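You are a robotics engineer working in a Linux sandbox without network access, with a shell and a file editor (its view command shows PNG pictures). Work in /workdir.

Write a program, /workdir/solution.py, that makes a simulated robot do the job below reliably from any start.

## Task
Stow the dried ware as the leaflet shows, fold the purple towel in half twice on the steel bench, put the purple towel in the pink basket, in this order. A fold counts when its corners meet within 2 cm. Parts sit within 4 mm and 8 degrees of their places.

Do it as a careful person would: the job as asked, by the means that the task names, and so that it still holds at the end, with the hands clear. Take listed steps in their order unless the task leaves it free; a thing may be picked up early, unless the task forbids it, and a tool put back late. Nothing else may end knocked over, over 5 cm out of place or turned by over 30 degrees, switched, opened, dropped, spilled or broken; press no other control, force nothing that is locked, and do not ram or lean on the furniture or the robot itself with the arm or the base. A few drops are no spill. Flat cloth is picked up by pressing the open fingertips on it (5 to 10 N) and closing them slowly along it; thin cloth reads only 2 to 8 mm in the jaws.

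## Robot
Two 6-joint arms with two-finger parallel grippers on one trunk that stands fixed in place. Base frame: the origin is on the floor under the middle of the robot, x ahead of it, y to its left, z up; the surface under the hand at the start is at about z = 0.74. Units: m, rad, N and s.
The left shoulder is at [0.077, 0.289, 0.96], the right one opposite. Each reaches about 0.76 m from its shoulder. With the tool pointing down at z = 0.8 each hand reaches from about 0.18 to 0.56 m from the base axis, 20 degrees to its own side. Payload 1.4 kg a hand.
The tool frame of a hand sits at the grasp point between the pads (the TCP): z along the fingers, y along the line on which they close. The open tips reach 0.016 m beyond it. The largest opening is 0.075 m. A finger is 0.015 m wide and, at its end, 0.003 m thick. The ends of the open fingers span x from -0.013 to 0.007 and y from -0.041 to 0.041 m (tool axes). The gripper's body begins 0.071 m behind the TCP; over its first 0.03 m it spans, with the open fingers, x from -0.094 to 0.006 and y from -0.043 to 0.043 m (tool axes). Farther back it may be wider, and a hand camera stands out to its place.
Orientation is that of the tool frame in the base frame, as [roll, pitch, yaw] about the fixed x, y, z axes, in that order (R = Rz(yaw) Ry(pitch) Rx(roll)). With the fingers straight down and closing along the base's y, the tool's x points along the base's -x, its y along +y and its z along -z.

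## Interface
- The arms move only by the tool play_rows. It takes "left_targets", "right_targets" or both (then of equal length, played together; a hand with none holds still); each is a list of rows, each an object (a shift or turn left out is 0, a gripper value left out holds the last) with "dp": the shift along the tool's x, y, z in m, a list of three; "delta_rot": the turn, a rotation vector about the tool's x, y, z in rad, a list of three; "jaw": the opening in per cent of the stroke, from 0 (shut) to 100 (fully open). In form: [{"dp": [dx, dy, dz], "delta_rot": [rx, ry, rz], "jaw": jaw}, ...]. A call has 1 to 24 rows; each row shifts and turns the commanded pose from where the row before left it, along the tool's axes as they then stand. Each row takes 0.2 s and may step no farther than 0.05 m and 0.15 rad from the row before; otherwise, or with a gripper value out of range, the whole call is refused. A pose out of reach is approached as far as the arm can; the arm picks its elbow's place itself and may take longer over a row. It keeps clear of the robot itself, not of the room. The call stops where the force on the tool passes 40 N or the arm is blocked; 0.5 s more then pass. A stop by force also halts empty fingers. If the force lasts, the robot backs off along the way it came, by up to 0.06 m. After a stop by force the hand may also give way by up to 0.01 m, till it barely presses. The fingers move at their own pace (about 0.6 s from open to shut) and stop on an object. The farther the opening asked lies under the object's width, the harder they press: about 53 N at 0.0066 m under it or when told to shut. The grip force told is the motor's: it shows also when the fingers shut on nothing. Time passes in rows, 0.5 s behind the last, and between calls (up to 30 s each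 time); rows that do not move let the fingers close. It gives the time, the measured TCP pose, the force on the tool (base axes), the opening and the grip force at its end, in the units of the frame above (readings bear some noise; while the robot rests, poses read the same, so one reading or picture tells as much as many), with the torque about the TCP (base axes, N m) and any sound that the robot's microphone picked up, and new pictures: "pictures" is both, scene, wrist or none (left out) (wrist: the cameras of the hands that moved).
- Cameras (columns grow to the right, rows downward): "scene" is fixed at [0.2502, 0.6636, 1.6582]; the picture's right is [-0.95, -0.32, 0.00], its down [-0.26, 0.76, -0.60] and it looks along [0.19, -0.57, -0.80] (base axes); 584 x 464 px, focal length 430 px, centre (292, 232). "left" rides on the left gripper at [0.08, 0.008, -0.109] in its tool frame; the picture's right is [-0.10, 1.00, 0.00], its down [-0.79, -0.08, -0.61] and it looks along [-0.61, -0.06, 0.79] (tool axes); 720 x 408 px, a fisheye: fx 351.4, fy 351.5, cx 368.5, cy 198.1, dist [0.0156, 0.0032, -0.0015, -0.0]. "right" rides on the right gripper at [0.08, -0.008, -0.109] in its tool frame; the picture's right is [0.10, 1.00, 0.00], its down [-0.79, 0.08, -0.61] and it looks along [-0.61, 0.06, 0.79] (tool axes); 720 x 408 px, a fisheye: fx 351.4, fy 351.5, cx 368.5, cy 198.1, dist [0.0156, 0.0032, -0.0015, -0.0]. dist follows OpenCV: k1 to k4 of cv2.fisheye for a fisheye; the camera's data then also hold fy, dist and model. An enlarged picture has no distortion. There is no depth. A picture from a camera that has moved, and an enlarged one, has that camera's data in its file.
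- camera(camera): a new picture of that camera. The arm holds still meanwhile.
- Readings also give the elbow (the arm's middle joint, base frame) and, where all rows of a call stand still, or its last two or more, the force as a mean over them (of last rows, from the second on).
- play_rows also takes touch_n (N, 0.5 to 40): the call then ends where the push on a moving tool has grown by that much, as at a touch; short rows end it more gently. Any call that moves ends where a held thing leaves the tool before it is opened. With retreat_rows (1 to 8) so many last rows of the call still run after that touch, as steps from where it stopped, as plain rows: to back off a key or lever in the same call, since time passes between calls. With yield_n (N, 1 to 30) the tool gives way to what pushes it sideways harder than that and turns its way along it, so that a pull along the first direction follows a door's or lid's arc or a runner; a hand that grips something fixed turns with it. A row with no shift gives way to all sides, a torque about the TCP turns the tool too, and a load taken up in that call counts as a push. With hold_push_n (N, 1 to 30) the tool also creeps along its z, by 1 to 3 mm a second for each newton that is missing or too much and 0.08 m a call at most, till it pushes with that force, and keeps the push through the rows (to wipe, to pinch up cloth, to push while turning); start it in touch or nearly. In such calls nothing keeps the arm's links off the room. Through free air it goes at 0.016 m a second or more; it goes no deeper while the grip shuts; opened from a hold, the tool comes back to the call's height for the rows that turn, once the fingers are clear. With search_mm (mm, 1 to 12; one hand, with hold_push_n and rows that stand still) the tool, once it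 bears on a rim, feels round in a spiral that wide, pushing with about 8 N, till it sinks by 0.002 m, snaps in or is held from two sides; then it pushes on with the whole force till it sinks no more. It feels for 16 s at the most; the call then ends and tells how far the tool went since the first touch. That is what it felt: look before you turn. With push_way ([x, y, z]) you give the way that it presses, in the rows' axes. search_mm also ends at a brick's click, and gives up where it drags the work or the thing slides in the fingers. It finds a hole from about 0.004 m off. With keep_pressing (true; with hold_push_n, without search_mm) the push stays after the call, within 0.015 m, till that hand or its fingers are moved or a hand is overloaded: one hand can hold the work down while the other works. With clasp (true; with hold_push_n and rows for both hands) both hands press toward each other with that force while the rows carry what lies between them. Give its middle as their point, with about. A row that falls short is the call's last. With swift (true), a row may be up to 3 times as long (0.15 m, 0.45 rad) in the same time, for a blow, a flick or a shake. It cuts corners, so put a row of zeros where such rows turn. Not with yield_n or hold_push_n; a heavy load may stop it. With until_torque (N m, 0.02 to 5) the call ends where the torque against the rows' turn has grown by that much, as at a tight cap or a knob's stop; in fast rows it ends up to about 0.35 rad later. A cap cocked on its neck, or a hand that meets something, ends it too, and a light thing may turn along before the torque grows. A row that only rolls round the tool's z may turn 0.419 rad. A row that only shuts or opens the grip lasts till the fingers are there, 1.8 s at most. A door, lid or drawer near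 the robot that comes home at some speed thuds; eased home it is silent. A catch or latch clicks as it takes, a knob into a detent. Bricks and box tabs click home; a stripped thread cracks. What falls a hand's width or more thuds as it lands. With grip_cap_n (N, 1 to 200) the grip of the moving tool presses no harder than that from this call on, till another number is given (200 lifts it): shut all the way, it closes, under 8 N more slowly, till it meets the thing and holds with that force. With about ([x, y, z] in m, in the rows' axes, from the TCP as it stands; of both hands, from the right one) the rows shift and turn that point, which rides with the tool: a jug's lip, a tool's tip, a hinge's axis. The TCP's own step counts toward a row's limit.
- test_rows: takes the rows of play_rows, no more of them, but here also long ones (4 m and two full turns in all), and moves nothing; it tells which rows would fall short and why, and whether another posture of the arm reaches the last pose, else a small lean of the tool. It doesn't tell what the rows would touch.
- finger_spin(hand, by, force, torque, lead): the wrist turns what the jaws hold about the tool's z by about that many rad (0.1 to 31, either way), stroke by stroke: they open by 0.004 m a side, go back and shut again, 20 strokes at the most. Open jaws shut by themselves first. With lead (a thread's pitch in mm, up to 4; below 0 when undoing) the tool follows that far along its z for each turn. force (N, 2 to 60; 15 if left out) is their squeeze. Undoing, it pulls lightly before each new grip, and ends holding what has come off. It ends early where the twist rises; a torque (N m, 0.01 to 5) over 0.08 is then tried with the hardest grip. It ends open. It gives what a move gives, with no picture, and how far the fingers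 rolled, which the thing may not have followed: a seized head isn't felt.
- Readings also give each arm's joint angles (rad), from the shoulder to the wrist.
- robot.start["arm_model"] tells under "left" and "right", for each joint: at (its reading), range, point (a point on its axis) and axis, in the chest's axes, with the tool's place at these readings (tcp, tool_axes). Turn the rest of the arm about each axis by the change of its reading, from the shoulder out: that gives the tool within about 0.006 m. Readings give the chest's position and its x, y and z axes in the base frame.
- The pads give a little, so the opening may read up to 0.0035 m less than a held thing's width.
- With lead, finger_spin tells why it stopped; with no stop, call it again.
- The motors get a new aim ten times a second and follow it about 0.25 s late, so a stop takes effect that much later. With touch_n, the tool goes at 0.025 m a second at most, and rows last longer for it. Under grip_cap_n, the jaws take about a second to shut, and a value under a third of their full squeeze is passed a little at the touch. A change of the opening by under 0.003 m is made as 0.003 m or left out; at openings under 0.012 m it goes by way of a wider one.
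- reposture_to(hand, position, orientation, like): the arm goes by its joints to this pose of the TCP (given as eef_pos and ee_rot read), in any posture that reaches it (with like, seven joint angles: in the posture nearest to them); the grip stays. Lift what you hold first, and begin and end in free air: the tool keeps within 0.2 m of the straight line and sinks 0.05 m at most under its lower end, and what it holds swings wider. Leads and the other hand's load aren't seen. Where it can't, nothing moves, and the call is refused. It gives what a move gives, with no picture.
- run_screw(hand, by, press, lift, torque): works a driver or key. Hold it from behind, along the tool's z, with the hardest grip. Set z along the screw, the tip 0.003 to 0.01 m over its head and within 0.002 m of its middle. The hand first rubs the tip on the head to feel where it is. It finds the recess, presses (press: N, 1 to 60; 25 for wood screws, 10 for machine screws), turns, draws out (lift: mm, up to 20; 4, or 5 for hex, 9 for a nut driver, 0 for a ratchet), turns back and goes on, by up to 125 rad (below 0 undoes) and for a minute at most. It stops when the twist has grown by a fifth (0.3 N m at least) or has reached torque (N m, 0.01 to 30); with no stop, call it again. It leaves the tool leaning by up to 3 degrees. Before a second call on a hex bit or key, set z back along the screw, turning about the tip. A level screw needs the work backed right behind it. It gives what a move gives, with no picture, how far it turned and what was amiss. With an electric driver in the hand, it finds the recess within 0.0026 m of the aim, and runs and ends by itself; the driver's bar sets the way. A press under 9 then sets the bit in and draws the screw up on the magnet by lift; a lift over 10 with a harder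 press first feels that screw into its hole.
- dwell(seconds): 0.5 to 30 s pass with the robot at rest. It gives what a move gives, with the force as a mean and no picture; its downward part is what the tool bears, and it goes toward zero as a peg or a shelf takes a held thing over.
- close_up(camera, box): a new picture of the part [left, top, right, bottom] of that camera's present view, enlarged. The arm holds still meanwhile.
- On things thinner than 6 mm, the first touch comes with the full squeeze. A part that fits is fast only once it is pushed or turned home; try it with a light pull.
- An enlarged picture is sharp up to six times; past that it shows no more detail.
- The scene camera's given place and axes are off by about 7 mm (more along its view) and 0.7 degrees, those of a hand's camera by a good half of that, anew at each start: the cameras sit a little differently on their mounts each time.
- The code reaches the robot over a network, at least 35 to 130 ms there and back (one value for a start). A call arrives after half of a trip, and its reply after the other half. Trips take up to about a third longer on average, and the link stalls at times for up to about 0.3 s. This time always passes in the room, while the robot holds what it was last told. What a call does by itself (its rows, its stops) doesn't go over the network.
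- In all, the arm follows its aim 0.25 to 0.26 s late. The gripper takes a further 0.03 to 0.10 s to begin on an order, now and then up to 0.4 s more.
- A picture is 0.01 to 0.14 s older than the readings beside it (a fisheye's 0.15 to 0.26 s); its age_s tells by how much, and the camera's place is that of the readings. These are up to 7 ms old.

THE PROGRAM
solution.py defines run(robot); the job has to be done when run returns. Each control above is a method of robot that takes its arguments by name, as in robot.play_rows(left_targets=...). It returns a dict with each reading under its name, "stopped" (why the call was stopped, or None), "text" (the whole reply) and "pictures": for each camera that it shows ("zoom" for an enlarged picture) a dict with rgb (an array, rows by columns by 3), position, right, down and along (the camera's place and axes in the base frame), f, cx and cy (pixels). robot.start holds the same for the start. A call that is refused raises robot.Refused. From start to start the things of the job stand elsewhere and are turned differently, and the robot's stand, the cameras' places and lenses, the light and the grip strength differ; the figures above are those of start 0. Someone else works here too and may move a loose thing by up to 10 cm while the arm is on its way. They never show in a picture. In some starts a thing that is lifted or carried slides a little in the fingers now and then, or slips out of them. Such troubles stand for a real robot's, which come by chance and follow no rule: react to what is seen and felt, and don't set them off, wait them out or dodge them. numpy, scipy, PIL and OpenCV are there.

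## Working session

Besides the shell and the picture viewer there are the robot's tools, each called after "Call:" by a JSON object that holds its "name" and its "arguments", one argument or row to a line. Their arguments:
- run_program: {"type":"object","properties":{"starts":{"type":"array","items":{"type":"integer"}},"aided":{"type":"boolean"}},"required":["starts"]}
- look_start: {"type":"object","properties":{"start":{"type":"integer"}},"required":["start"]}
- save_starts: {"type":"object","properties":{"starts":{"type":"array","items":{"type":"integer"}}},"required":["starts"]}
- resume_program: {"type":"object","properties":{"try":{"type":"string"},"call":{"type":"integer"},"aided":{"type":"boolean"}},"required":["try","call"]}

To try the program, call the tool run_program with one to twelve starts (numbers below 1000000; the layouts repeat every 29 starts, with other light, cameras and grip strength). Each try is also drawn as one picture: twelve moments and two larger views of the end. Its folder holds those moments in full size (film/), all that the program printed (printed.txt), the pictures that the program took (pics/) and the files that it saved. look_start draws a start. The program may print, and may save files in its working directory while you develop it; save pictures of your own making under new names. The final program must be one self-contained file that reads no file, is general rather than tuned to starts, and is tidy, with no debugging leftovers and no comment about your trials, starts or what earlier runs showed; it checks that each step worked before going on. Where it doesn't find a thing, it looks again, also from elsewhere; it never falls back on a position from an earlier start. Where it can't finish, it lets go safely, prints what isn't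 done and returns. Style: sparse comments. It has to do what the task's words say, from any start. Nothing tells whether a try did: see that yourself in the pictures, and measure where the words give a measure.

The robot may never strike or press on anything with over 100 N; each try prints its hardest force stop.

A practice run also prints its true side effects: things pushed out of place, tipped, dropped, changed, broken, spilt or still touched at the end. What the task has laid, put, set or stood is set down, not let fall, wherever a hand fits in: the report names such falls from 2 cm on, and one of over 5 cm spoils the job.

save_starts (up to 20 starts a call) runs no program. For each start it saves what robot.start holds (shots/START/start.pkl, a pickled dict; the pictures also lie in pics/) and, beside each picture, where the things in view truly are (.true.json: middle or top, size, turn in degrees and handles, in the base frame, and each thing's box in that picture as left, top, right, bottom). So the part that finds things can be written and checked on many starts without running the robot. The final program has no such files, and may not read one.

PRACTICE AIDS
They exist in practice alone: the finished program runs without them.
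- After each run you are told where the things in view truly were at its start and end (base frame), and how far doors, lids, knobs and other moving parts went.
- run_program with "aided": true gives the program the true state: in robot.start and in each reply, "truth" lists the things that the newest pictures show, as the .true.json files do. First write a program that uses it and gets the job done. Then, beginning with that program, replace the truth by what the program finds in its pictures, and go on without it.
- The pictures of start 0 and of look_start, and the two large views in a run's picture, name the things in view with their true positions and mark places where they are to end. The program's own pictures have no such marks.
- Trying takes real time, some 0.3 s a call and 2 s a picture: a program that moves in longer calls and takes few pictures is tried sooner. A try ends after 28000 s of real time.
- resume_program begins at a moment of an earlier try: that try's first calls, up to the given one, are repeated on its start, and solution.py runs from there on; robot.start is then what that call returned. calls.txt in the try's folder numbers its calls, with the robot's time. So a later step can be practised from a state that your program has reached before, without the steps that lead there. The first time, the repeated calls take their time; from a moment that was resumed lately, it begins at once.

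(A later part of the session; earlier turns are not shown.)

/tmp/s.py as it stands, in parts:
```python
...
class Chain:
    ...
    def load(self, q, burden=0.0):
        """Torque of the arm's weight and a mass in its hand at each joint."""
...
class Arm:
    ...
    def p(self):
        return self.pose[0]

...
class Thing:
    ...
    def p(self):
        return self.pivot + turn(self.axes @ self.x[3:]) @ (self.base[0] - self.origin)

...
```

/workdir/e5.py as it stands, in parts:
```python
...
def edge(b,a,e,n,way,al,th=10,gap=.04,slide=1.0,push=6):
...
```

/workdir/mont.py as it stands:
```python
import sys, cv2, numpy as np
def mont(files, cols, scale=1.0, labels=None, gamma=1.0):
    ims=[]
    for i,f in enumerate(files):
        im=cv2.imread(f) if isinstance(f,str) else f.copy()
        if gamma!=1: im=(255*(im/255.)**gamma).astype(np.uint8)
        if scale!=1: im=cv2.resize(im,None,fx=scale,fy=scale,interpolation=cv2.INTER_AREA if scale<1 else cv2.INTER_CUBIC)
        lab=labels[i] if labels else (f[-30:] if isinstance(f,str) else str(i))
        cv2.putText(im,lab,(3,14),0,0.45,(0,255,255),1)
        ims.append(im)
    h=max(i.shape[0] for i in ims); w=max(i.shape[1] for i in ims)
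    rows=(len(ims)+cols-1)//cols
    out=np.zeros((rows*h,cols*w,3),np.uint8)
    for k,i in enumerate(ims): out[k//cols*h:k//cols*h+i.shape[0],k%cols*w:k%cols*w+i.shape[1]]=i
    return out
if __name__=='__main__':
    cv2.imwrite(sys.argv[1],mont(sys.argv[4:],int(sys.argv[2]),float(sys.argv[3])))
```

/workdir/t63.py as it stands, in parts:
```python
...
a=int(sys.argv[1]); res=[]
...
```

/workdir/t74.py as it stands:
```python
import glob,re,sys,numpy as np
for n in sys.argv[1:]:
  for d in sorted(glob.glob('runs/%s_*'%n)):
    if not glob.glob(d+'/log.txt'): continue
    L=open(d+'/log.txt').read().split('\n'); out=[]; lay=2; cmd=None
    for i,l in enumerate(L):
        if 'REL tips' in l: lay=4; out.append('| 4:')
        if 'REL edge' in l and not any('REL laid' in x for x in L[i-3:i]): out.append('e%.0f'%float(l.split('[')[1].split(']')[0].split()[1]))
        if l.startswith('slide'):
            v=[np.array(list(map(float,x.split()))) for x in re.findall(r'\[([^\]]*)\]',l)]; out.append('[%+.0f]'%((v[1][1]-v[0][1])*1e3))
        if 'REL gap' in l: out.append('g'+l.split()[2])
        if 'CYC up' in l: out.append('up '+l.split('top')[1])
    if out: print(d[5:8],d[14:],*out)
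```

View /workdir/v/a.png

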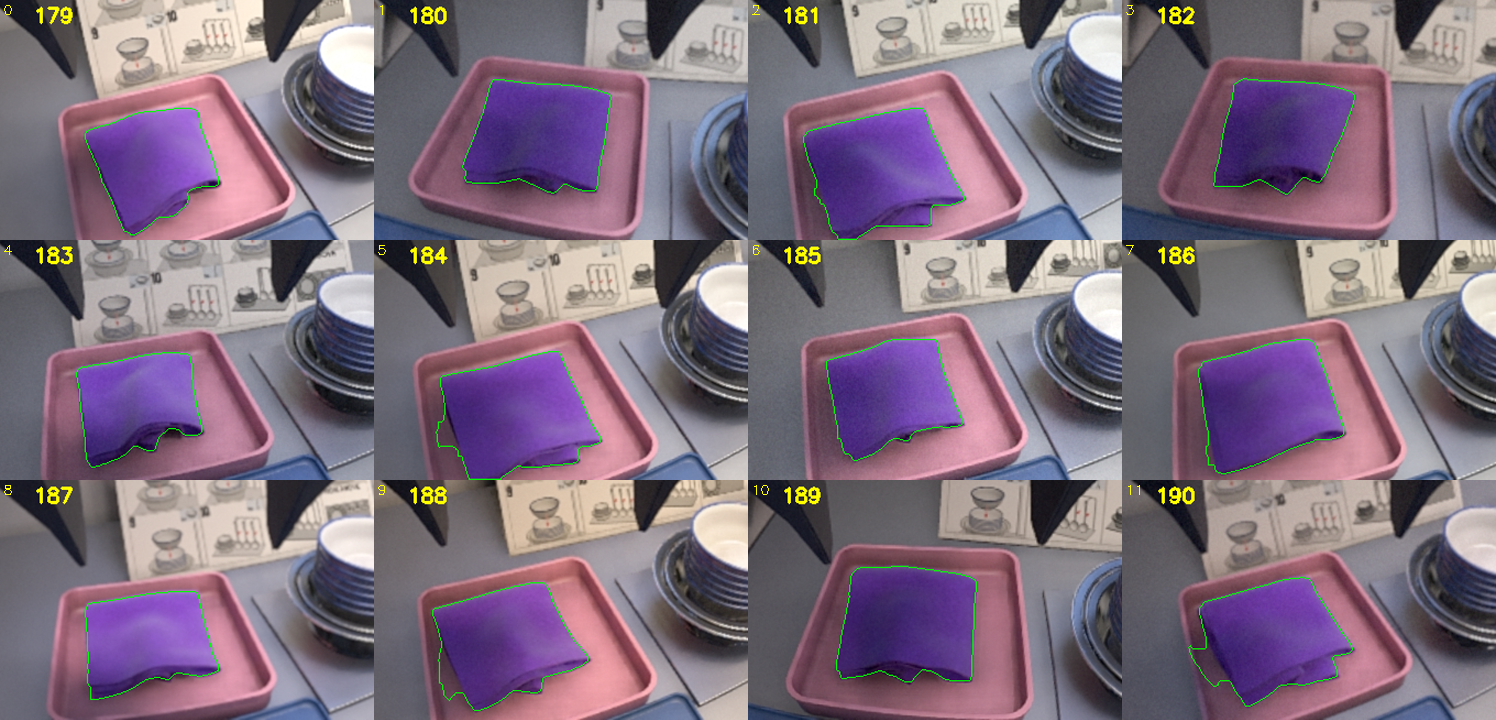

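```bash
cd /workdir && ls runs/089_start182/pics | head -8; cat runs/089_start182/pics/$(ls runs/089_start182/pics | grep json | tail -1); echo; cat > t92.py <<'E'
import sys,glob,json,numpy as np
d='runs/'+sys.argv[1]; C=[l.split() for l in open(d+'/calls.txt')]; P=sorted(glob.glob(d+'/pics/*.json')); P=[p for p in P if not p.split('/')[-1].startswith('000') and 'true' not in p]
cams=[c for c in C if c[3]=='camera']; print(len(P),len(cams))
t=0; k=0; line=''
for c in C:
    if c[3]=='camera':
        j=json.load(open(P[k])); n=P[k].split('/')[-1][:5]; k+=1
        line+=' [%s %s %.0f %.0f %.0f]'%(c[0],n[-1],*(np.array(j['position'])*1e3))
        if float(sys.argv[2])<=float(c[1])<=float(sys.argv[3]): print(c[1],line)
        line=''
    else: line+=' %s%.1f'%({'play_rows':'','dwell':'D','reposture_to':'R'}[c[3]],float(c[1])-t)
    t=float(c[1])
E
python3 t92.py 089_start182 60 1100
```

```text
000_left.json
000_left.png
000_right.json
000_right.png
000_scene.json
000_scene.png
002_left.json
002_left.png
{"position": [0.3811, 0.2287, 1.0543], "right": [-0.1174, 0.9921, 0.0433], "down": [0.5247, 0.0249, 0.8509], "along": [0.8431, 0.1227, -0.5235], "f": 351.4, "cx": 368.5, "cy": 198.1, "fy": 351.5, "dist": [0.0156, 0.0032, -0.0015, -0.0], "model": "fisheye", "age_s": 0.153}
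154 154
66.9  5.4 3.2 [30 r 372 -338 928]
69.3  2.4 [32 r 370 -349 892]
77.7  1.4 1.3 1.0 1.0 1.1 1.0 1.5 [40 r 368 -365 891]
85.0  3.9 3.3 [43 r 446 -74 934]
89.0  1.4 1.6 1.0 [47 r 460 -65 896]
94.5  1.2 0.9 1.8 1.6 [52 r 435 -71 955]
97.5  3.0 [54 r 525 -88 981]
108.5  4.0 1.0 1.4 1.3 3.2 [60 r 524 -88 978]
112.8  4.3 [62 r 568 -136 884]
119.9  2.7 1.0 3.4 [66 r 521 -88 968]
129.6  6.3 3.3 [69 r 234 -212 948]
132.7  3.0 [71 r 239 -219 882]
140.9  1.2 1.4 0.9 1.0 1.2 0.9 1.6 [79 r 237 -233 882]
148.3  4.0 3.4 [82 r 436 -45 953]
154.1  1.8 1.9 1.1 1.0 [87 r 456 -36 898]
163.0  1.3 0.9 1.0 1.0 1.3 1.8 1.6 [95 r 429 -39 957]
166.6  3.6 [97 r 527 -89 977]
171.5  4.8 [99 r 405 -75 891]
184.6  1.9 1.0 0.9 1.6 1.0 0.9 1.8 4.0 [108 r 529 -89 975]
193.8  6.3 2.8 [111 l 356 318 956]
196.5  2.6 [113 l 358 309 916]
204.9  1.2 1.3 1.0 1.0 1.3 1.0 1.6 [121 l 359 298 908]
209.4  4.5 [123 l 447 36 974]
213.9  2.5 1.0 1.0 [127 l 459 29 920]
220.0  1.2 0.9 1.0 1.4 1.5 [133 l 451 43 974]
222.3  2.3 [135 l 439 33 965]
228.0  5.7 [137 l 248 218 964]
230.3  2.2 [139 l 250 226 926]
238.5  1.1 1.4 1.0 0.9 1.2 1.0 1.5 [147 l 250 237 918]
245.0  3.5 3.0 [150 l 509 148 989]
249.6  2.6 1.0 0.9 [154 l 522 141 942]
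254.6  1.1 1.0 1.3 1.6 [159 l 514 144 998]
262.4  4.4 3.4 [162 l 438 31 971]
266.8  4.3 [164 l 409 89 911]
278.7  2.0 1.0 1.0 1.5 1.0 1.8 3.5 [172 l 438 31 970]
283.5  4.8 [174 l 452 81 910]
296.9  1.7 1.0 1.0 1.5 1.0 1.0 1.9 4.2 [183 l 439 30 972]
303.9  6.9 [185 l 325 420 966]
306.1  2.2 [187 l 329 424 927]
312.6  1.6 1.0 1.3 1.0 1.6 [193 l 338 429 920]
317.3  4.6 [195 l 510 151 997]
322.7  1.6 1.8 0.9 1.0 [200 l 522 141 951]
329.7  1.1 0.9 1.0 1.0 1.4 1.5 [207 l 511 143 1002]
333.9  4.2 [209 l 349 311 958]
336.3  2.3 [211 l 342 308 920]
344.5  1.1 1.4 1.0 1.0 1.1 1.0 1.5 [219 l 332 306 913]
352.4  4.1 3.8 [222 l 445 37 999]
356.7  1.5 1.8 0.9 [226 l 458 34 951]
361.7  1.1 1.0 1.3 1.6 [231 l 448 37 1000]
366.7  5.0 [233 l 229 272 964]
368.8  2.1 [235 l 225 277 928]
376.8  1.1 1.4 1.0 0.9 1.0 1.0 1.5 [243 l 220 290 922]
384.8  4.2 3.8 [246 l 510 150 1017]
389.2  2.4 1.0 0.9 [250 l 523 142 969]
396.7  1.1 1.0 1.0 1.5 1.3 1.6 [257 l 515 142 1028]
405.3  4.9 3.6 [260 r 290 -435 963]
407.4  2.0 [262 r 285 -440 923]
415.8  1.1 1.4 1.0 0.9 1.4 1.0 1.5 [270 r 278 -444 916]
425.5  5.1 4.5 [273 r 543 -88 1026]
430.7  1.5 1.8 0.9 1.0 [278 r 556 -75 982]
435.9  1.2 1.0 1.3 1.6 [283 r 549 -80 1044]
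437.7  1.7 [285 r 528 -86 1018]
441.7  3.9 [287 r 516 -101 916]
453.7  1.7 1.0 1.0 1.5 1.0 1.0 1.5 3.2 [296 r 528 -90 1021]
459.2  5.5 [298 r 386 -170 970]
461.6  2.4 [300 r 465 -91 932]
464.4  2.7 [302 r 456 -249 927]
469.6  1.6 3.6 [305 r 468 -422 978]
489.8  20.1 [307 r 491 -311 922]
509.8  1.6 1.0 1.3 1.0 1.2 0.9 1.2 1.8 1.6 1.3 2.0 5.0 [320 r 322 -389 1005]
524.6  14.8 [322 r 443 -461 921]
534.4  1.7 0.9 1.0 1.8 1.4 1.0 1.9 [330 r 444 -461 885]
543.8  3.9 3.5 2.0 [334 r 477 -92 917]
548.4  1.6 1.0 0.9 D1.1 [339 r 482 -94 929]
552.9  1.5 0.9 1.0 D1.1 [344 r 479 -96 930]
558.7  1.7 0.9 1.0 2.2 [349 r 498 -97 928]
568.0  1.7 1.2 0.9 1.0 1.8 1.3 1.4 [357 r 434 -92 927]
571.1  3.0 [359 r 458 -175 930]
574.8  3.7 [361 r 444 -21 932]
577.5  2.6 [363 r 433 -89 930]
590.4  2.6 2.5 0.9 1.2 0.9 1.8 1.4 1.6 [372 r 435 -91 927]
593.2  2.8 [374 r 458 -174 930]
596.6  3.3 [376 r 444 -19 933]
601.1  4.5 [378 r 440 -427 947]
624.9  23.8 [380 r 510 -478 822]
646.1  1.5 0.9 1.4 1.0 0.9 1.2 1.0 1.1 3.0 1.6 1.4 2.0 4.1 [394 r 267 -410 1005]
652.6  6.4 [396 r 395 -470 930]
662.5  1.9 0.9 1.0 1.7 1.5 0.9 2.0 [404 r 395 -466 893]
671.1  3.4 3.2 1.9 [408 r 478 -167 919]
675.6  1.5 0.9 1.0 D1.0 [413 r 481 -169 928]
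679.1  1.4 1.0 D1.0 [417 r 480 -170 925]
684.6  1.3 1.0 0.9 2.2 [422 r 495 -171 929]
693.9  1.5 1.1 1.0 1.0 1.7 1.4 1.6 [430 r 435 -171 927]
696.9  3.0 [432 r 458 -255 932]
700.3  3.3 [434 r 447 -102 929]
704.5  4.2 [436 r 490 -407 944]
711.4  6.8 [438 r 581 -336 914]
732.1  1.7 1.0 1.3 1.0 1.1 1.0 1.2 2.8 1.6 1.3 2.0 4.7 [451 r 321 -388 1004]
737.7  5.6 [453 r 431 -457 920]
746.5  1.8 0.9 1.8 1.4 0.9 2.0 [460 r 430 -463 880]
756.1  4.0 3.5 2.0 [464 r 478 -254 918]
760.5  1.4 0.9 1.0 D1.0 [469 r 479 -254 934]
764.1  1.5 1.0 D1.0 [473 r 479 -255 928]
764.4  [474 r 479 -255 928]
770.1  1.5 1.0 1.0 2.1 [479 r 493 -255 937]
779.4  1.7 0.9 1.0 1.0 1.7 1.4 1.6 [487 r 435 -252 928]
782.6  3.2 [489 r 458 -335 929]
786.2  3.5 [491 r 449 -181 929]
788.8  2.5 [493 r 437 -168 929]
791.6  2.7 [495 r 459 -255 928]
795.1  3.5 [497 r 444 -101 929]
798.0  2.8 [499 r 434 -90 928]
801.0  2.9 [501 r 459 -174 929]
804.6  3.5 [503 r 445 -21 931]
813.5  1.6 3.9 0.8 2.5 [508 l 313 163 1067]
814.1  [509 r 306 -349 1071]
838.0  3.2 4.0 1.4 0.9 1.2 1.4 4.3 1.7 R0.8 1.0 4.0 [521 l 335 277 1067]
838.5  [522 r 326 -239 1066]
843.3  4.7 [524 l 328 201 918]
843.7  [525 r 378 -185 920]
867.9  2.2 1.0 0.9 1.2 1.4 3.9 1.6 R0.8 R0.8 2.3 3.1 5.0 [538 l 252 259 956]
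868.0  [539 r 247 -188 960]
887.8  3.6 1.0 0.9 1.0 1.2 1.3 2.6 1.0 1.6 R0.8 R0.8 1.2 2.7 [553 l 328 293 1068]
888.3  [554 r 320 -224 1069]
891.4  3.1 [556 l 246 174 1008]
897.9  2.6 3.8 [559 l 233 289 819]
926.8  1.9 1.0 2.2 0.9 1.4 3.2 2.1 2.2 3.4 3.2 3.0 0.9 3.4 [573 l 240 165 912]
939.5  2.8 2.0 1.6 1.7 1.0 3.6 [580 l 348 355 1068]
940.0  [581 r 336 -163 1067]
943.4  3.4 [583 l 261 167 1009]
966.3  2.9 5.2 1.4 1.0 1.1 1.4 1.4 1.1 1.6 R0.8 0.9 4.1 [596 l 347 357 1069]
966.7  [597 r 334 -163 1068]
970.0  3.2 [599 l 266 168 1010]
975.3  2.7 2.6 [602 l 380 282 1086]
977.7  2.4 [604 l 380 227 1054]
982.1  4.4 [606 l 269 280 828]
1021.4  2.1 0.9 2.9 1.0 1.3 3.2 3.2 4.8 3.6 5.4 0.9 1.8 1.4 1.8 4.9 [622 l 379 280 1087]
1023.7  2.3 [624 l 381 228 1056]
1036.7  3.2 1.1 1.0 1.6 1.3 1.4 R0.8 2.6 [633 l 380 277 1086]
1039.2  2.4 [635 l 381 229 1054]
```

```bash
cd /workdir && cat > t93.py <<'E'
from off import *
d='runs/'+sys.argv[1]; C=[l.split() for l in open(d+'/calls.txt')]; P=sorted(glob.glob(d+'/pics/*.json'),key=lambda p:int(p.split('/')[-1].split('_')[0])); P=[p for p in P if not p.split('/')[-1].startswith('000') and 'true' not in p]
cams=[c for c in C if c[3]=='camera']; ims=[]
for c,p in zip(cams,P):
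    j=json.load(open(p))
    if float(sys.argv[2])<=float(c[1])<=float(sys.argv[3]) and eval(sys.argv[4] if len(sys.argv)>4 else '1'):
        im=cv2.imread(p[:-5]+'.png')[::-1,::-1]; im=cv2.resize(np.ascontiguousarray((255*(im/255.)**.8).astype(np.uint8)),None,fx=.34,fy=.34,interpolation=cv2.INTER_AREA)
        cv2.putText(im,'%s %s'%(c[1],p.split('_')[-1][0]),(30,14),0,.45,(0,255,255),1); ims.append(im)
print(len(ims)); cv2.imwrite('v/a.png',mont(ims,6,1))
E
python3 t93.py 089_start186 760 1670 "'left' in p and j['position'][2]>1.04"
```

```text
25
```

View /workdir/v/a.png

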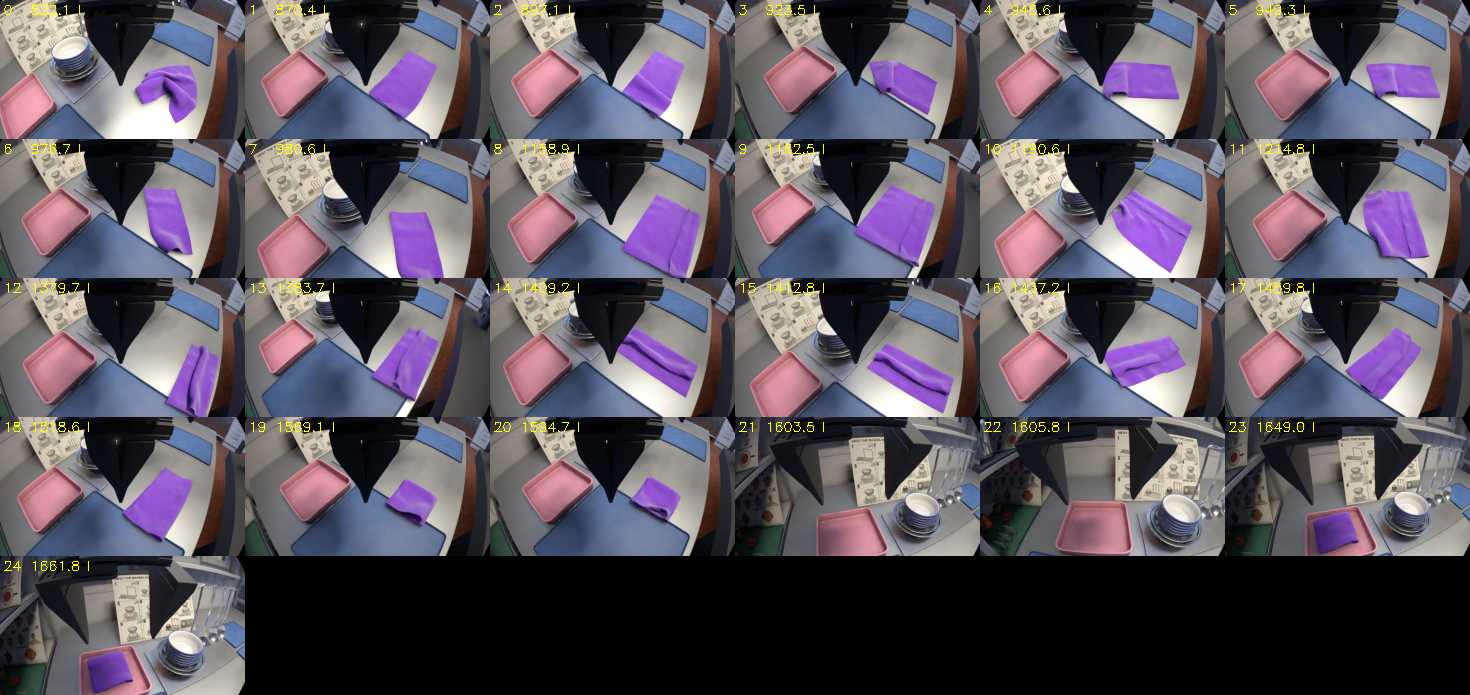

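```bash
cd /workdir && sed -e 's/fx=.34,fy=.34/fx=.68,fy=.68/; s/mont(ims,6,1)/mont(ims,3,1)/' t93.py > t94.py && python3 t94.py 089_start186 826 900 "'left' in p"; python3 t92.py 089_start186 820 900; python3 t74.py 2>&1 | tail -40
```

```text
5
238 238
822.1  1.7 3.6 0.8 3.0 [511 r 490 -74 938]
822.7  [512 l 335 113 1062]
827.2  4.4 [514 r 340 -408 1071]
827.5  [515 l 343 8 926]
850.6  2.0 1.0 1.1 1.2 1.3 2.4 1.4 R0.7 R0.8 2.6 3.4 5.2 [528 r 379 -361 924]
850.7  [529 l 269 201 956]
870.4  3.6 0.9 1.0 1.0 1.1 1.4 2.5 1.0 1.6 R0.7 R0.8 1.2 2.8 [543 r 248 -238 958]
870.9  [544 l 347 235 1066]
874.4  3.5 [546 r 343 -280 1067]
897.1  2.8 5.2 1.4 0.9 1.2 1.3 1.6 1.1 1.6 R0.8 0.9 3.8 [559 l 277 118 1007]
897.5  [560 l 366 250 1065]
```

View /workdir/v/a.png

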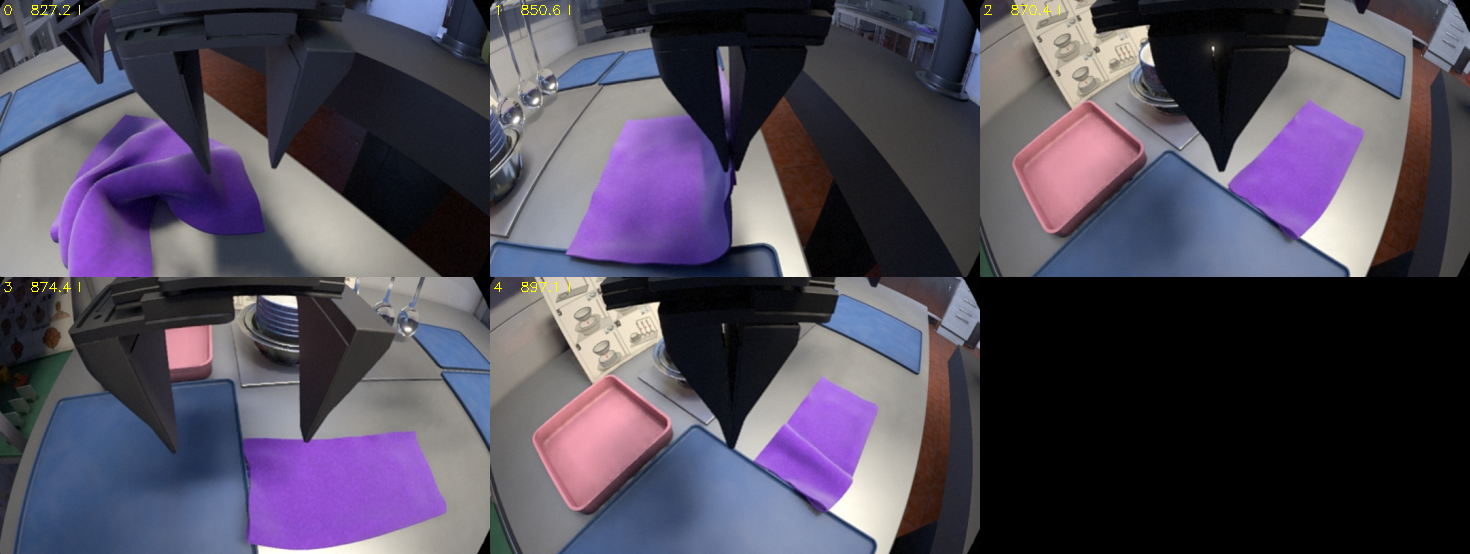

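```bash
cd /workdir; grep -A16 -m1 "pinches" runs/088_start177/log.txt | cut -c1-260; grep -n "def tlog" -A8 src/dev.py
```

```text
   pinches [(0, 12, 0.0), (-10, 12, 0.08)]
   hover [-2.6  0.7  0. ]
   hover [-0.   0.7  0. ]
   STOP play_rows stopped in row 8 (left hand): the held thing left the tool; the commanded pose is now the measured one
 846.3 pinched 417 -131 1 | 391 -33 1 | 296 -8 2 | 332 -239 4 open 0.41 top 54 gap 2.7 2.7
   far [ 0.4124 -0.1106  0.743 ] 0.25 short 1
   REL far A(413 -266 2) B(420 4 15)
   REL seen [ 412. -265.    3.  417.    3.   18.] len 268
 869.0   pressed 422 -113 3 | 423 148 12 | 391 152 14 | 385 -109 5 open 0.48 top 29 gap 2.7 2.7
 872.6   opened 422 -111 3 | 424 148 7 | 419 151 27 | 412 -109 23 open 0.48 top 27 gap 45.3 45.3
 879.8 see 421 -117 2 | 424 148 7 | 424 151 20 | 421 -118 11 open 0.49 top 27 gap 0.0 0.0
   GAPS AD(0 -1 9) BC(0 3 13)
   box [0.3562 0.0177 0.74  ] 88 271 140 fill 0.948
   REL true A(421 -271 2) B(424 -6 7) C(424 -3 20) D(421 -272 11)
   REL rim err 0.3 yaw 0/0.0 at -1
   REL edge [-4.3 -6.4] [410. 368.]
slide [0.3567 0.016  0.743 ] [0.3612 0.0366 0.743 ] 1.967277526943505 0.0 left -135 0
88:def tlog(tag,rep,room):
89-    c,t=towel(rep,room)
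90-    log('%6.1f'%room.body.reply['time_s'],tag,t and ' | '.join('%.0f %.0f %.0f'%tuple((p-(0,0,.74))*1e3) for p in c)+' open %.2f top %.0f'%(t['lies_open'],(t['top_z']-.74)*1e3),'gap',*['%.1f'%(a.gap*1e3) for a in room.body.arms]); return c
91-def resumed(robot,path):
92-    room=restore(path,robot); b=room.body; b.take(robot.start)
93-    for a in b.arms: a.aim=a.read_pose()
94-    STANDXY[:]=[room.sxy]; return room
95-def tipzoom(room,arm,w=260,name=None):
96-    cam=Camera(dict(rgb=np.zeros((408,720,3)),f=351.4,cx=360,cy=204,dist=[.0156,.0032,-.0015,0]),*arm.camera_in_hand()); u,v=cam.project(vec(0,0,.012))
```

```bash
cd /workdir && cat > t95.py <<'E'
import glob,re,numpy as np
rows=[]
for d in sorted(glob.glob('runs/08[3578]_*')):
    try: L=open(d+'/log.txt').read().split('\n')
    except: continue
    try:
        i=next(i for i,l in enumerate(L) if 'opened' in l); far=next(l for l in L[i::-1] if 'REL far' in l); seen=next(l for l in L[i::-1] if 'REL seen' in l)
        tr=next(l for l in L[i:] if 'REL true' in l); see=next(l for l in L[i:] if ' see ' in l); edge=next(l for l in L[i:] if 'REL edge' in l); pin=next(l for l in L[i::-1] if 'pinches' in l)
    except StopIteration: continue
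    g=lambda l:np.array([[float(x) for x in m.split()] for m in re.findall(r'\(([-\d ]+)\)',l)])
    h=lambda l:np.array([float(x) for x in re.findall(r'-?\d+',l.split(None,2)[2])[:12]]).reshape(4,3)
    F,T=g(far),g(tr); rim=(h(see)-T)[:,1].mean(); P=h(L[i-1])-(0,rim,0); O=h(L[i])-(0,rim,0)
    s=[float(x) for x in re.findall(r'-?\d+\.',seen)]
    e=edge.split('[')[1].split(']')[0].split()
    rows.append((float(e[1]),'%s farA %.0f farB %.0f,%.0f seenB %.0f | pressed B %.0f,%.0f C %.0f,%.0f | end A %.0f B %.0f,%.0f C %.0f,%.0f | edge %s %s %s'%(d[14:],F[0,1],F[1,1],F[1,2],s[4],P[1,1],P[1,2],P[2,1],P[2,2],T[0,1],T[1,1],T[1,2],T[2,1],T[2,2],*e,pin[11:22])))
for r in sorted(rows): print(r[1])
E
python3 t95.py
```

```text
Traceback (most recent call last):
  File "/workdir/t95.py", line 12, in <module>
    F,T=g(far),g(tr); rim=(h(see)-T)[:,1].mean(); P=h(L[i-1])-(0,rim,0); O=h(L[i])-(0,rim,0)
                                                    ~^^^^^^^^
  File "/workdir/t95.py", line 11, in <lambda>
    h=lambda l:np.array([float(x) for x in re.findall(r'-?\d+',l.split(None,2)[2])[:12]]).reshape(4,3)
               ~~~~~~~~~~~~~~~~~~~~~~~~~~~~~~~~~~~~~~~~~~~~~~~~~~~~~~~~~~~~~~~~~~~~~~~~~~~~~~~~~~^^^^^
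ValueError: cannot reshape array of size 0 into shape (4,3)
```

```bash
cd /workdir && sed -i 's/^    F,T=g(far),g(tr); rim/    if "None" in see+L[i]+L[i-1]: continue\n    F,T=g(far),g(tr); rim/' t95.py && python3 t95.py
```

```text
Traceback (most recent call last):
  File "/workdir/t95.py", line 13, in <module>
    F,T=g(far),g(tr); rim=(h(see)-T)[:,1].mean(); P=h(L[i-1])-(0,rim,0); O=h(L[i])-(0,rim,0)
                                                    ~^^^^^^^^
  File "/workdir/t95.py", line 11, in <lambda>
    h=lambda l:np.array([float(x) for x in re.findall(r'-?\d+',l.split(None,2)[2])[:12]]).reshape(4,3)
               ~~~~~~~~~~~~~~~~~~~~~~~~~~~~~~~~~~~~~~~~~~~~~~~~~~~~~~~~~~~~~~~~~~~~~~~~~~~~~~~~~~^^^^^
ValueError: cannot reshape array of size 0 into shape (4,3)
```

```bash
cd /workdir && sed -i "s/i=next(i for i,l in enumerate(L) if 'opened' in l);/i=next(i for i,l in enumerate(L) if 'opened' in l); pr=next(l for l in L[i::-1] if 'pressed' in l);/; s/L\[i-1\]/pr/g" t95.py && python3 t95.py
```

```text
177 farA -266 farB 4,15 seenB 3 | pressed B -6,12 C -2,14 | end A -271 B -6,7 C -3,20 | edge -4.3 -6.4 [(0, 12, 0.
163 farA -265 farB 2,16 seenB 1 | pressed B 3,15 C 1,14 | end A -270 B 1,17 C -2,27 | edge -0.5 -1. [(0, 12, 0.
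136 farA -265 farB -8,4 seenB -16 | pressed B -197,1 C -161,2 | end A -0 B -260,18 C -273,2 | edge -1.9 -0.6 [(0, 12, 0.
160 farA -264 farB 8,16 seenB 5 | pressed B 9,15 C 6,14 | end A -263 B 2,21 C 1,27 | edge 0.7 0.6 [(0, 12, 0.
149 farA -264 farB 9,15 seenB 6 | pressed B 11,14 C 6,14 | end A -264 B 6,19 C 3,25 | edge 2.9 0.8 [(0, 12, 0.
172 farA -263 farB 8,15 seenB 5 | pressed B -2,20 C 4,15 | end A -263 B 0,18 C 1,23 | edge -1.1 1. [(0, 12, 0.
162 farA -267 farB 5,16 seenB 3 | pressed B 8,13 C 4,14 | end A -269 B 4,19 C 1,20 | edge 1.5 1.2 [(0, 12, 0.
157 farA -265 farB 4,15 seenB 1 | pressed B 6,16 C 1,14 | end A -266 B 3,19 C 3,24 | edge 1. 1.3 [(0, 12, 0.
147 farA -265 farB 4,16 seenB 3 | pressed B 7,14 C 6,14 | end A -265 B 5,19 C -1,33 | edge 2.7 1.4 [(0, 12, 0.
156 farA -264 farB 5,15 seenB 4 | pressed B 8,15 C 6,14 | end A -264 B 4,18 C -8,30 | edge 1.1 1.4 [(0, 12, 0.
144 farA -265 farB 4,15 seenB 3 | pressed B 5,15 C 5,15 | end A -267 B 3,18 C 4,25 | edge 1.9 1.6 [(0, 12, 0.
168 farA -264 farB 7,15 seenB 5 | pressed B 8,12 C 4,14 | end A -262 B 5,20 C 4,23 | edge 4. 1.7 [(0, 12, 0.
158 farA -265 farB 6,15 seenB 4 | pressed B 6,15 C 1,14 | end A -264 B 2,21 C 1,24 | edge 1.9 1.8 [(0, 12, 0.
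161 farA -266 farB 4,16 seenB 3 | pressed B 9,15 C 4,15 | end A -267 B 4,18 C 3,23 | edge 2.3 2.1 [(0, 12, 0.
170 farA -263 farB 8,15 seenB 5 | pressed B 9,15 C 5,15 | end A -264 B 5,19 C 4,29 | edge 3.5 2.7 [(0, 12, 0.
142 farA -266 farB 4,15 seenB 4 | pressed B 4,15 C 3,14 | end A -265 B 3,19 C 4,23 | edge 3.2 2.8 [(0, 12, 0.
165 farA -263 farB 9,15 seenB 8 | pressed B 7,16 C 7,17 | end A -266 B 3,19 C 4,25 | edge 2.3 3.6 [(0, 12, 0.
138 farA -265 farB 6,16 seenB 5 | pressed B 7,15 C 6,14 | end A -265 B 5,19 C 6,26 | edge 4.4 3.8 [(0, 12, 0.
173 farA -264 farB 7,15 seenB 7 | pressed B 4,15 C 1,17 | end A -267 B 4,18 C 4,30 | edge 4.9 3.9 [(0, 12, 0.
166 farA -263 farB 8,15 seenB 4 | pressed B 8,18 C 6,14 | end A -263 B 6,19 C 1,33 | edge 4.1 4.4 [(0, 12, 0.
134 farA -264 farB 9,16 seenB 5 | pressed B 10,13 C 8,14 | end A -265 B 11,15 C 9,28 | edge 8.3 6.4 [(0, 12, 0.
148 farA -265 farB 6,15 seenB 5 | pressed B 7,14 C 7,14 | end A -269 B 8,14 C 10,26 | edge 10.4 6.8 [(0, 12, 0.
139 farA -266 farB 6,16 seenB 5 | pressed B 8,11 C 3,14 | end A -266 B 9,15 C 5,26 | edge 9.8 7.1 [(0, 12, 0.
151 farA -264 farB 8,15 seenB 7 | pressed B 6,18 C 7,14 | end A -264 B 7,16 C 8,25 | edge 9.3 9. [(0, 12, 0.
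174 farA -262 farB 10,14 seenB 10 | pressed B 9,12 C 7,13 | end A -261 B 13,13 C 10,30 | edge 12.2 9.9 [(0, 12, 0.
135 farA -265 farB 7,16 seenB 6 | pressed B 6,14 C 8,14 | end A -264 B 9,15 C 11,29 | edge 11.9 10. [(0, 12, 0.
167 farA -263 farB 12,12 seenB 10 | pressed B 10,12 C 6,14 | end A -263 B 12,13 C 9,25 | edge 10.8 10. [(0, 12, 0.
175 farA -263 farB 9,13 seenB 8 | pressed B 9,11 C 10,14 | end A -265 B 9,14 C 7,27 | edge 8. 10.8 [(0, 12, 0.
146 farA -263 farB 8,14 seenB 5 | pressed B 8,12 C 10,13 | end A -262 B 9,15 C 9,25 | edge 9.3 11.6 [(0, 12, 0.
133 farA -259 farB 14,10 seenB 12 | pressed B 15,7 C 10,13 | end A -258 B 18,9 C 13,26 | edge 16.1 14.3 [(0, 12, 0.
145 farA -261 farB 10,11 seenB 9 | pressed B 10,7 C 9,13 | end A -259 B 16,9 C 12,29 | edge 15.3 15. [(0, 12, 0.
176 farA -261 farB 11,15 seenB 9 | pressed B 11,12 C 10,14 | end A -260 B 15,13 C 13,29 | edge 13.9 15. [(0, 12, 0.
169 farA -258 farB 15,12 seenB 15 | pressed B 10,9 C 11,16 | end A -258 B 17,12 C 17,22 | edge 17.8 16.4 [(0, 12, 0.
```

```bash
cd /workdir && cat > t96.py <<'E'
import glob,re,numpy as np
for d in sorted(glob.glob('runs/08[578]_*')):
    try: L=open(d+'/log.txt').read().split('\n')
    except: continue
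    out=[]
    for i,l in enumerate(L):
        if 'REL far' in l:
            F=[[int(x) for x in m.split()] for m in re.findall(r'\(([-\d ]+)\)',l)]
            out.append('A%d B%d,%d%s dx%d s%s'%(F[0][1],F[1][1],F[1][2],'*' if F[1][1]-F[0][1]<266 else '',F[1][0]-F[0][0],L[i-1].split()[-1]))
    print(d[14:],' | '.join(out))
E
python3 t96.py; for s in 179 180 181 182 183 184 185 186 187 188 189 190; do echo -n "$s: "; python3 t92.py 089_start$s 600 1700 | awk '/R0/{print}' | awk '{printf "%s(%d) ", $1, NF-6}'; echo; done
```

```text
142 A-266 B4,15 dx0 s2
143 
144 A-265 B4,15 dx7 s1
145 A-266 B3,16 dx5 s5 | A-261 B10,11 dx3 s-2
146 A-263 B8,14 dx8 s1
147 A-265 B4,16 dx3 s-0
148 A-265 B6,15 dx4 s-0
149 A-255 B-11,1* dx-41 s-9 | A-264 B9,15 dx-7 s-0
150 A-262 B10,14 dx6 s-3
151 A-264 B8,15 dx3 s1
152 
153 A-261 B10,14 dx11 s-4 | A-264 B8,15 dx7 s0
155 A-259 B13,14 dx10 s-4 | A-260 B13,14 dx1 s-3
156 A-264 B5,15 dx8 s-0
157 A-265 B4,15 dx5 s2
158 A-265 B6,15 dx-1 s0
159 A-261 B-9,2* dx-25 s-4 | A-269 B4,16 dx0 s1
160 A-260 B12,14 dx4 s-4 | A-264 B8,16 dx3 s-0
161 A-266 B4,16 dx10 s2
162 A-259 B-8,7* dx-12 s-3 | A-267 B5,16 dx9 s3
163 A-265 B2,16 dx2 s3
164 A-262 B10,14 dx5 s-4 | A-262 B10,14 dx3 s-4
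165 A-263 B9,15 dx9 s0
166 A-263 B8,15 dx7 s-1
167 A-256 B-9,8* dx-13 s-7 | A-268 B3,16 dx5 s5 | A-261 B-8,4* dx-15 s-1 | A-263 B12,12 dx0 s0
168 A-264 B7,15 dx5 s3
169 A-269 B-2,15 dx12 s7 | A-258 B15,12 dx-4 s-3
170 A-263 B8,15 dx4 s-1
171 A-265 B8,13 dx7 s-1
172 A-263 B8,15 dx5 s-0
173 A-264 B7,15 dx5 s-2
174 A-262 B10,14 dx0 s-3
175 A-267 B0,15 dx12 s5 | A-263 B9,13 dx9 s1
176 A-261 B11,15 dx8 s-3
177 A-266 B4,15 dx7 s1
178 A-261 B11,14 dx11 s3
179: 806.1(11) 836.4(12) 857.2(13) 884.9(12) 964.4(11) 1032.1(8) 
180: 869.5(11) 890.4(13) 987.6(11) 1061.2(8) 
181: 847.3(11) 876.3(11) 915.1(13) 943.3(12) 1066.4(8) 
182: 838.0(11) 867.9(12) 887.8(13) 966.3(12) 1036.7(8) 
183: 843.0(11) 862.0(12) 888.5(12) 965.4(11) 1033.1(8) 
184: 737.2(12) 766.0(11) 785.8(13) 863.8(12) 931.0(8) 
185: 867.1(12) 896.8(13) 976.7(12) 1042.4(7) 
186: 850.6(12) 870.4(13) 897.1(12) 923.5(13) 945.6(12) 976.7(13) 1012.9(11) 1158.9(7) 1190.6(13) 1214.8(12) 1248.1(12) 1379.7(7) 1409.2(13) 1437.2(12) 1459.8(12) 1489.3(12) 1518.6(13) 1594.7(12) 1661.8(8) 
187: 815.1(12) 845.2(13) 926.4(12) 994.7(8) 
188: 771.1(11) 800.4(11) 848.7(13) 874.8(12) 950.8(12) 1017.4(7) 
189: 878.1(12) 908.0(12) 939.5(13) 1062.5(8) 
190: 754.7(12) 783.4(11) 819.7(12) 
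```

```bash
cd /workdir && sed -n '/REL edge/,$p' runs/088_start177/log.txt | grep -v "slid \|  pressed\|rim err\|REL true\|STOP\|GAPS" | cut -c1-170 | head -90
```

```text
   REL edge [-4.3 -6.4] [410. 368.]
slide [0.3567 0.016  0.743 ] [0.3612 0.0366 0.743 ] 1.967277526943505 0.0 left -135 0
 906.6 see 431 -97 2 | 425 145 2 | 426 157 16 | 430 -98 11 open 0.46 top 35 gap 0.0 0.0
   box [0.3621 0.0336 0.74  ] 89 267 142 fill 0.912
   REL edge [-0.1  0.1] [414. 372.]
slide [0.362  0.0289 0.743 ] [0.3638 0.0432 0.743 ] 0.8376693726477669 0.0 left -135 0
 932.6 see 435 -83 2 | 424 147 4 | 426 159 14 | 435 -84 11 open 0.47 top 43 gap 0.0 0.0
   box [0.3647 0.0477 0.74  ] 90 267 141 fill 0.880
   REL edge [1.6 2.9] [415. 373.]
slide [0.3639 0.0384 0.743 ] [0.3632 0.0501 0.743 ] -0.31994542470482656 0.0 left -135 0
 958.0 see 434 -72 2 | 422 148 2 | 424 169 11 | 433 -73 11 open 0.46 top 44 gap 0.0 0.0
   box [0.3643 0.0574 0.74  ] 90 264 143 fill 0.866
   REL edge [11.9  9.9] [416. 374.]
   REL before A(60 -226 2) B(48 -6 2) C(50 15 11) D(59 -227 11)
   REL in [1.5 3.5 8.3] [-0.8  2.7  7.3]
   REL shut A(60 -226 2) B(46 -36 3) C(39 17 5) D(60 -227 11)
   REL gap 3.3 [ 1.6 -5.6 22. ]
   REL hung A(68 80 65) B(44 96 253) C(39 113 282) D(63 64 69)
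 993.5   carried 445 129 2 | 421 -21 61 | 415 -6 91 | 451 111 1 open 0.32 top 115 gap 3.0 0.0
   REL laid A(69 -23 2) B(50 -173 60) C(43 -159 91) D(76 -41 1)
   REL edge [-16.6  -9.3] [421. 401.]
   REL hung A(70 87 64) B(44 96 251) C(40 113 280) D(68 66 68)
1010.3   carried 443 138 4 | 422 -12 57 | 415 5 89 | 446 129 1 open 0.32 top 113 gap 3.0 0.0
   REL laid A(67 -14 4) B(50 -162 59) C(43 -147 91) D(71 -23 1)
   REL edge [-7.9 -7. ] [421. 401.]
   REL hung A(70 85 62) B(45 96 250) C(40 114 280) D(69 66 68)
1026.0   carried 442 139 4 | 422 -1 57 | 415 17 89 | 446 129 1 open 0.30 top 114 gap 3.0 0.0
   REL laid A(67 -13 4) B(47 -153 57) C(40 -135 89) D(71 -23 1)
   REL edge [-8.1 -6.8] [421. 401.]
   REL hung A(69 79 60) B(45 95 249) C(39 115 278) D(67 61 67)
1040.6   carried 440 139 3 | 422 6 56 | 415 27 90 | 445 127 1 open 0.29 top 114 gap 3.0 0.0
   REL laid A(65 -13 3) B(50 -145 56) C(43 -126 91) D(70 -24 1)
   REL edge [-6.9 -5.7] [421. 401.]
   REL depth 17.5 15.5 ahead -3.5
1047.4   carried 440 138 3 | 418 95 7 | 410 140 3 | 445 127 1 open 0.25 top 38 gap 3.0 0.0
   REL tips A(65 14 3) B(43 -30 7) C(35 16 3) D(70 2 1)
1058.3 see 440 141 4 | 419 97 7 | 411 143 3 | 445 129 1 open 0.26 top 38 gap 0.0 0.0
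   box [0.3682 0.0875 0.74  ] 177 149 135 fill 0.846
   REL edge [-8.6 -8.7] [424. 399.]
slide [0.3666 0.085  0.743 ] [0.3666 0.1132 0.743 ] -0.0 0.0 left -135 0
1084.7 see 440 146 4 | 421 106 7 | 412 146 3 | 449 137 1 open 0.26 top 38 gap 0.0 0.0
   box [0.3723 0.1006 0.74  ] 175 148 135 fill 0.823
   REL edge [-5.2 -0.6] [429. 404.]
slide [0.3684 0.0951 0.743 ] [0.3684 0.1153 0.743 ] -0.0 0.0 left -135 0
1111.5 see 440 152 4 | 421 115 7 | 412 152 3 | 450 145 1 open 0.26 top 38 gap 0.0 0.0
   box [0.3734 0.107  0.74  ] 175 148 137 fill 0.821
   REL edge [1.9 7.3] [428. 403.]
slide [0.3687 0.1019 0.743 ] [0.3687 0.1141 0.743 ] -0.0 0.0 left -135 0
1137.5 see 440 151 4 | 417 114 7 | 413 151 4 | 451 143 1 open 0.26 top 38 gap 0.0 0.0
   box [0.3729 0.1102 0.74  ] 174 150 139 fill 0.809
   REL edge [1.9 8.1] [431. 406.]
slide [0.3682 0.1045 0.743 ] [0.3682 0.116  0.743 ] -0.0 0.0 left -135 0
1163.5 see 441 151 4 | 414 116 7 | 413 150 4 | 453 142 1 open 0.27 top 39 gap 0.0 0.0
   box [0.3727 0.1121 0.74  ] 173 152 142 fill 0.796
   hems [15.76, 16.33]
slide [0.3678 0.1067 0.743 ] [0.35   0.0144 0.743 ] 30 0.0 left -135 0
1186.4 see 395 94 4 | 386 58 7 | 363 113 4 | 410 90 1 open 0.28 top 31 gap 0.0 0.0
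   box [0.3528 0.0262 0.74  ] 24 152 144 fill 0.869
   hems [3.03, 3.39, 15.5]
   pinches [(0, 12, 0.0), (-10, 12, 9.99)]
slide [0.3511 0.0241 0.743 ] [0.3129 0.0322 0.743 ] -60.413848332833425 0.0 left -90 0
1210.8 see 399 30 4 | 363 20 7 | 400 68 5 | 402 15 1 open 0.28 top 31 gap 0.0 0.0
   box [0.3194 0.0328 0.74  ] 144 152 145 fill 0.869
   hems [3.18, 3.36, 4.53]
   pinches [(10, 12, 9.97), (10, 2, 0.28)]
slide [0.3169 0.0334 0.743 ] [0.3287 0.0367 0.743 ] 61.65534979477974 0.0 left -135 0
1234.4 see 371 109 4 | 362 74 7 | 340 128 4 | 386 105 1 open 0.29 top 30 gap 0.0 0.0
   box [0.3278 0.0413 0.74  ] 24 153 144 fill 0.875
   hems [3.03, 3.36, 15.9]
   pinches [(0, 12, 0.0), (-10, 12, 9.9)]
slide [0.3264 0.0396 0.743 ] [0.3132 0.0322 0.743 ] -60.09912507567009 0.0 left -90 0
1259.2 see 401 32 4 | 365 21 7 | 402 72 4 | 405 16 1 open 0.28 top 30 gap 0.0 0.0
   box [0.3212 0.0328 0.74  ] 144 153 144 fill 0.877
   hems [3.2, 3.26]
   pinches [(10, 12, 10.04), (20, 12, 0.33)]
slide [0.3188 0.0333 0.743 ] [0.3082 0.0375 0.743 ] 62.6015331857392 0.0 left -135 0
1282.6 see 348 112 4 | 341 76 7 | 317 131 5 | 364 108 1 open 0.28 top 30 gap 0.0 0.0
   box [0.3082 0.0426 0.74  ] 27 152 145 fill 0.881
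   hems [3.03, 3.23, 15.78]
   pinches [(-10, 2, 0.92), (-10, 12, 9.93)]
slide [0.3074 0.0407 0.743 ] [0.2931 0.0615 0.743 ] -52.738511219149785 0.0 left -105 0
1307.8 see 377 72 4 | 343 56 7 | 370 113 1 | 383 57 1 open 0.28 top 29 gap 0.0 0.0
   box [0.3    0.0643 0.74  ] 158 154 147 fill 0.860
   hems [3.22, 3.23, 3.86]
   pinches [(10, 12, 9.88), (10, 2, 2.41)]
slide [0.295  0.0609 0.743 ] [0.3074 0.0392 0.743 ] 53.94305514766458 0.0 left -135 0
END 3 GiveUp('the towel could not be folded') 1328.7
wall 2260 cpu 182
```

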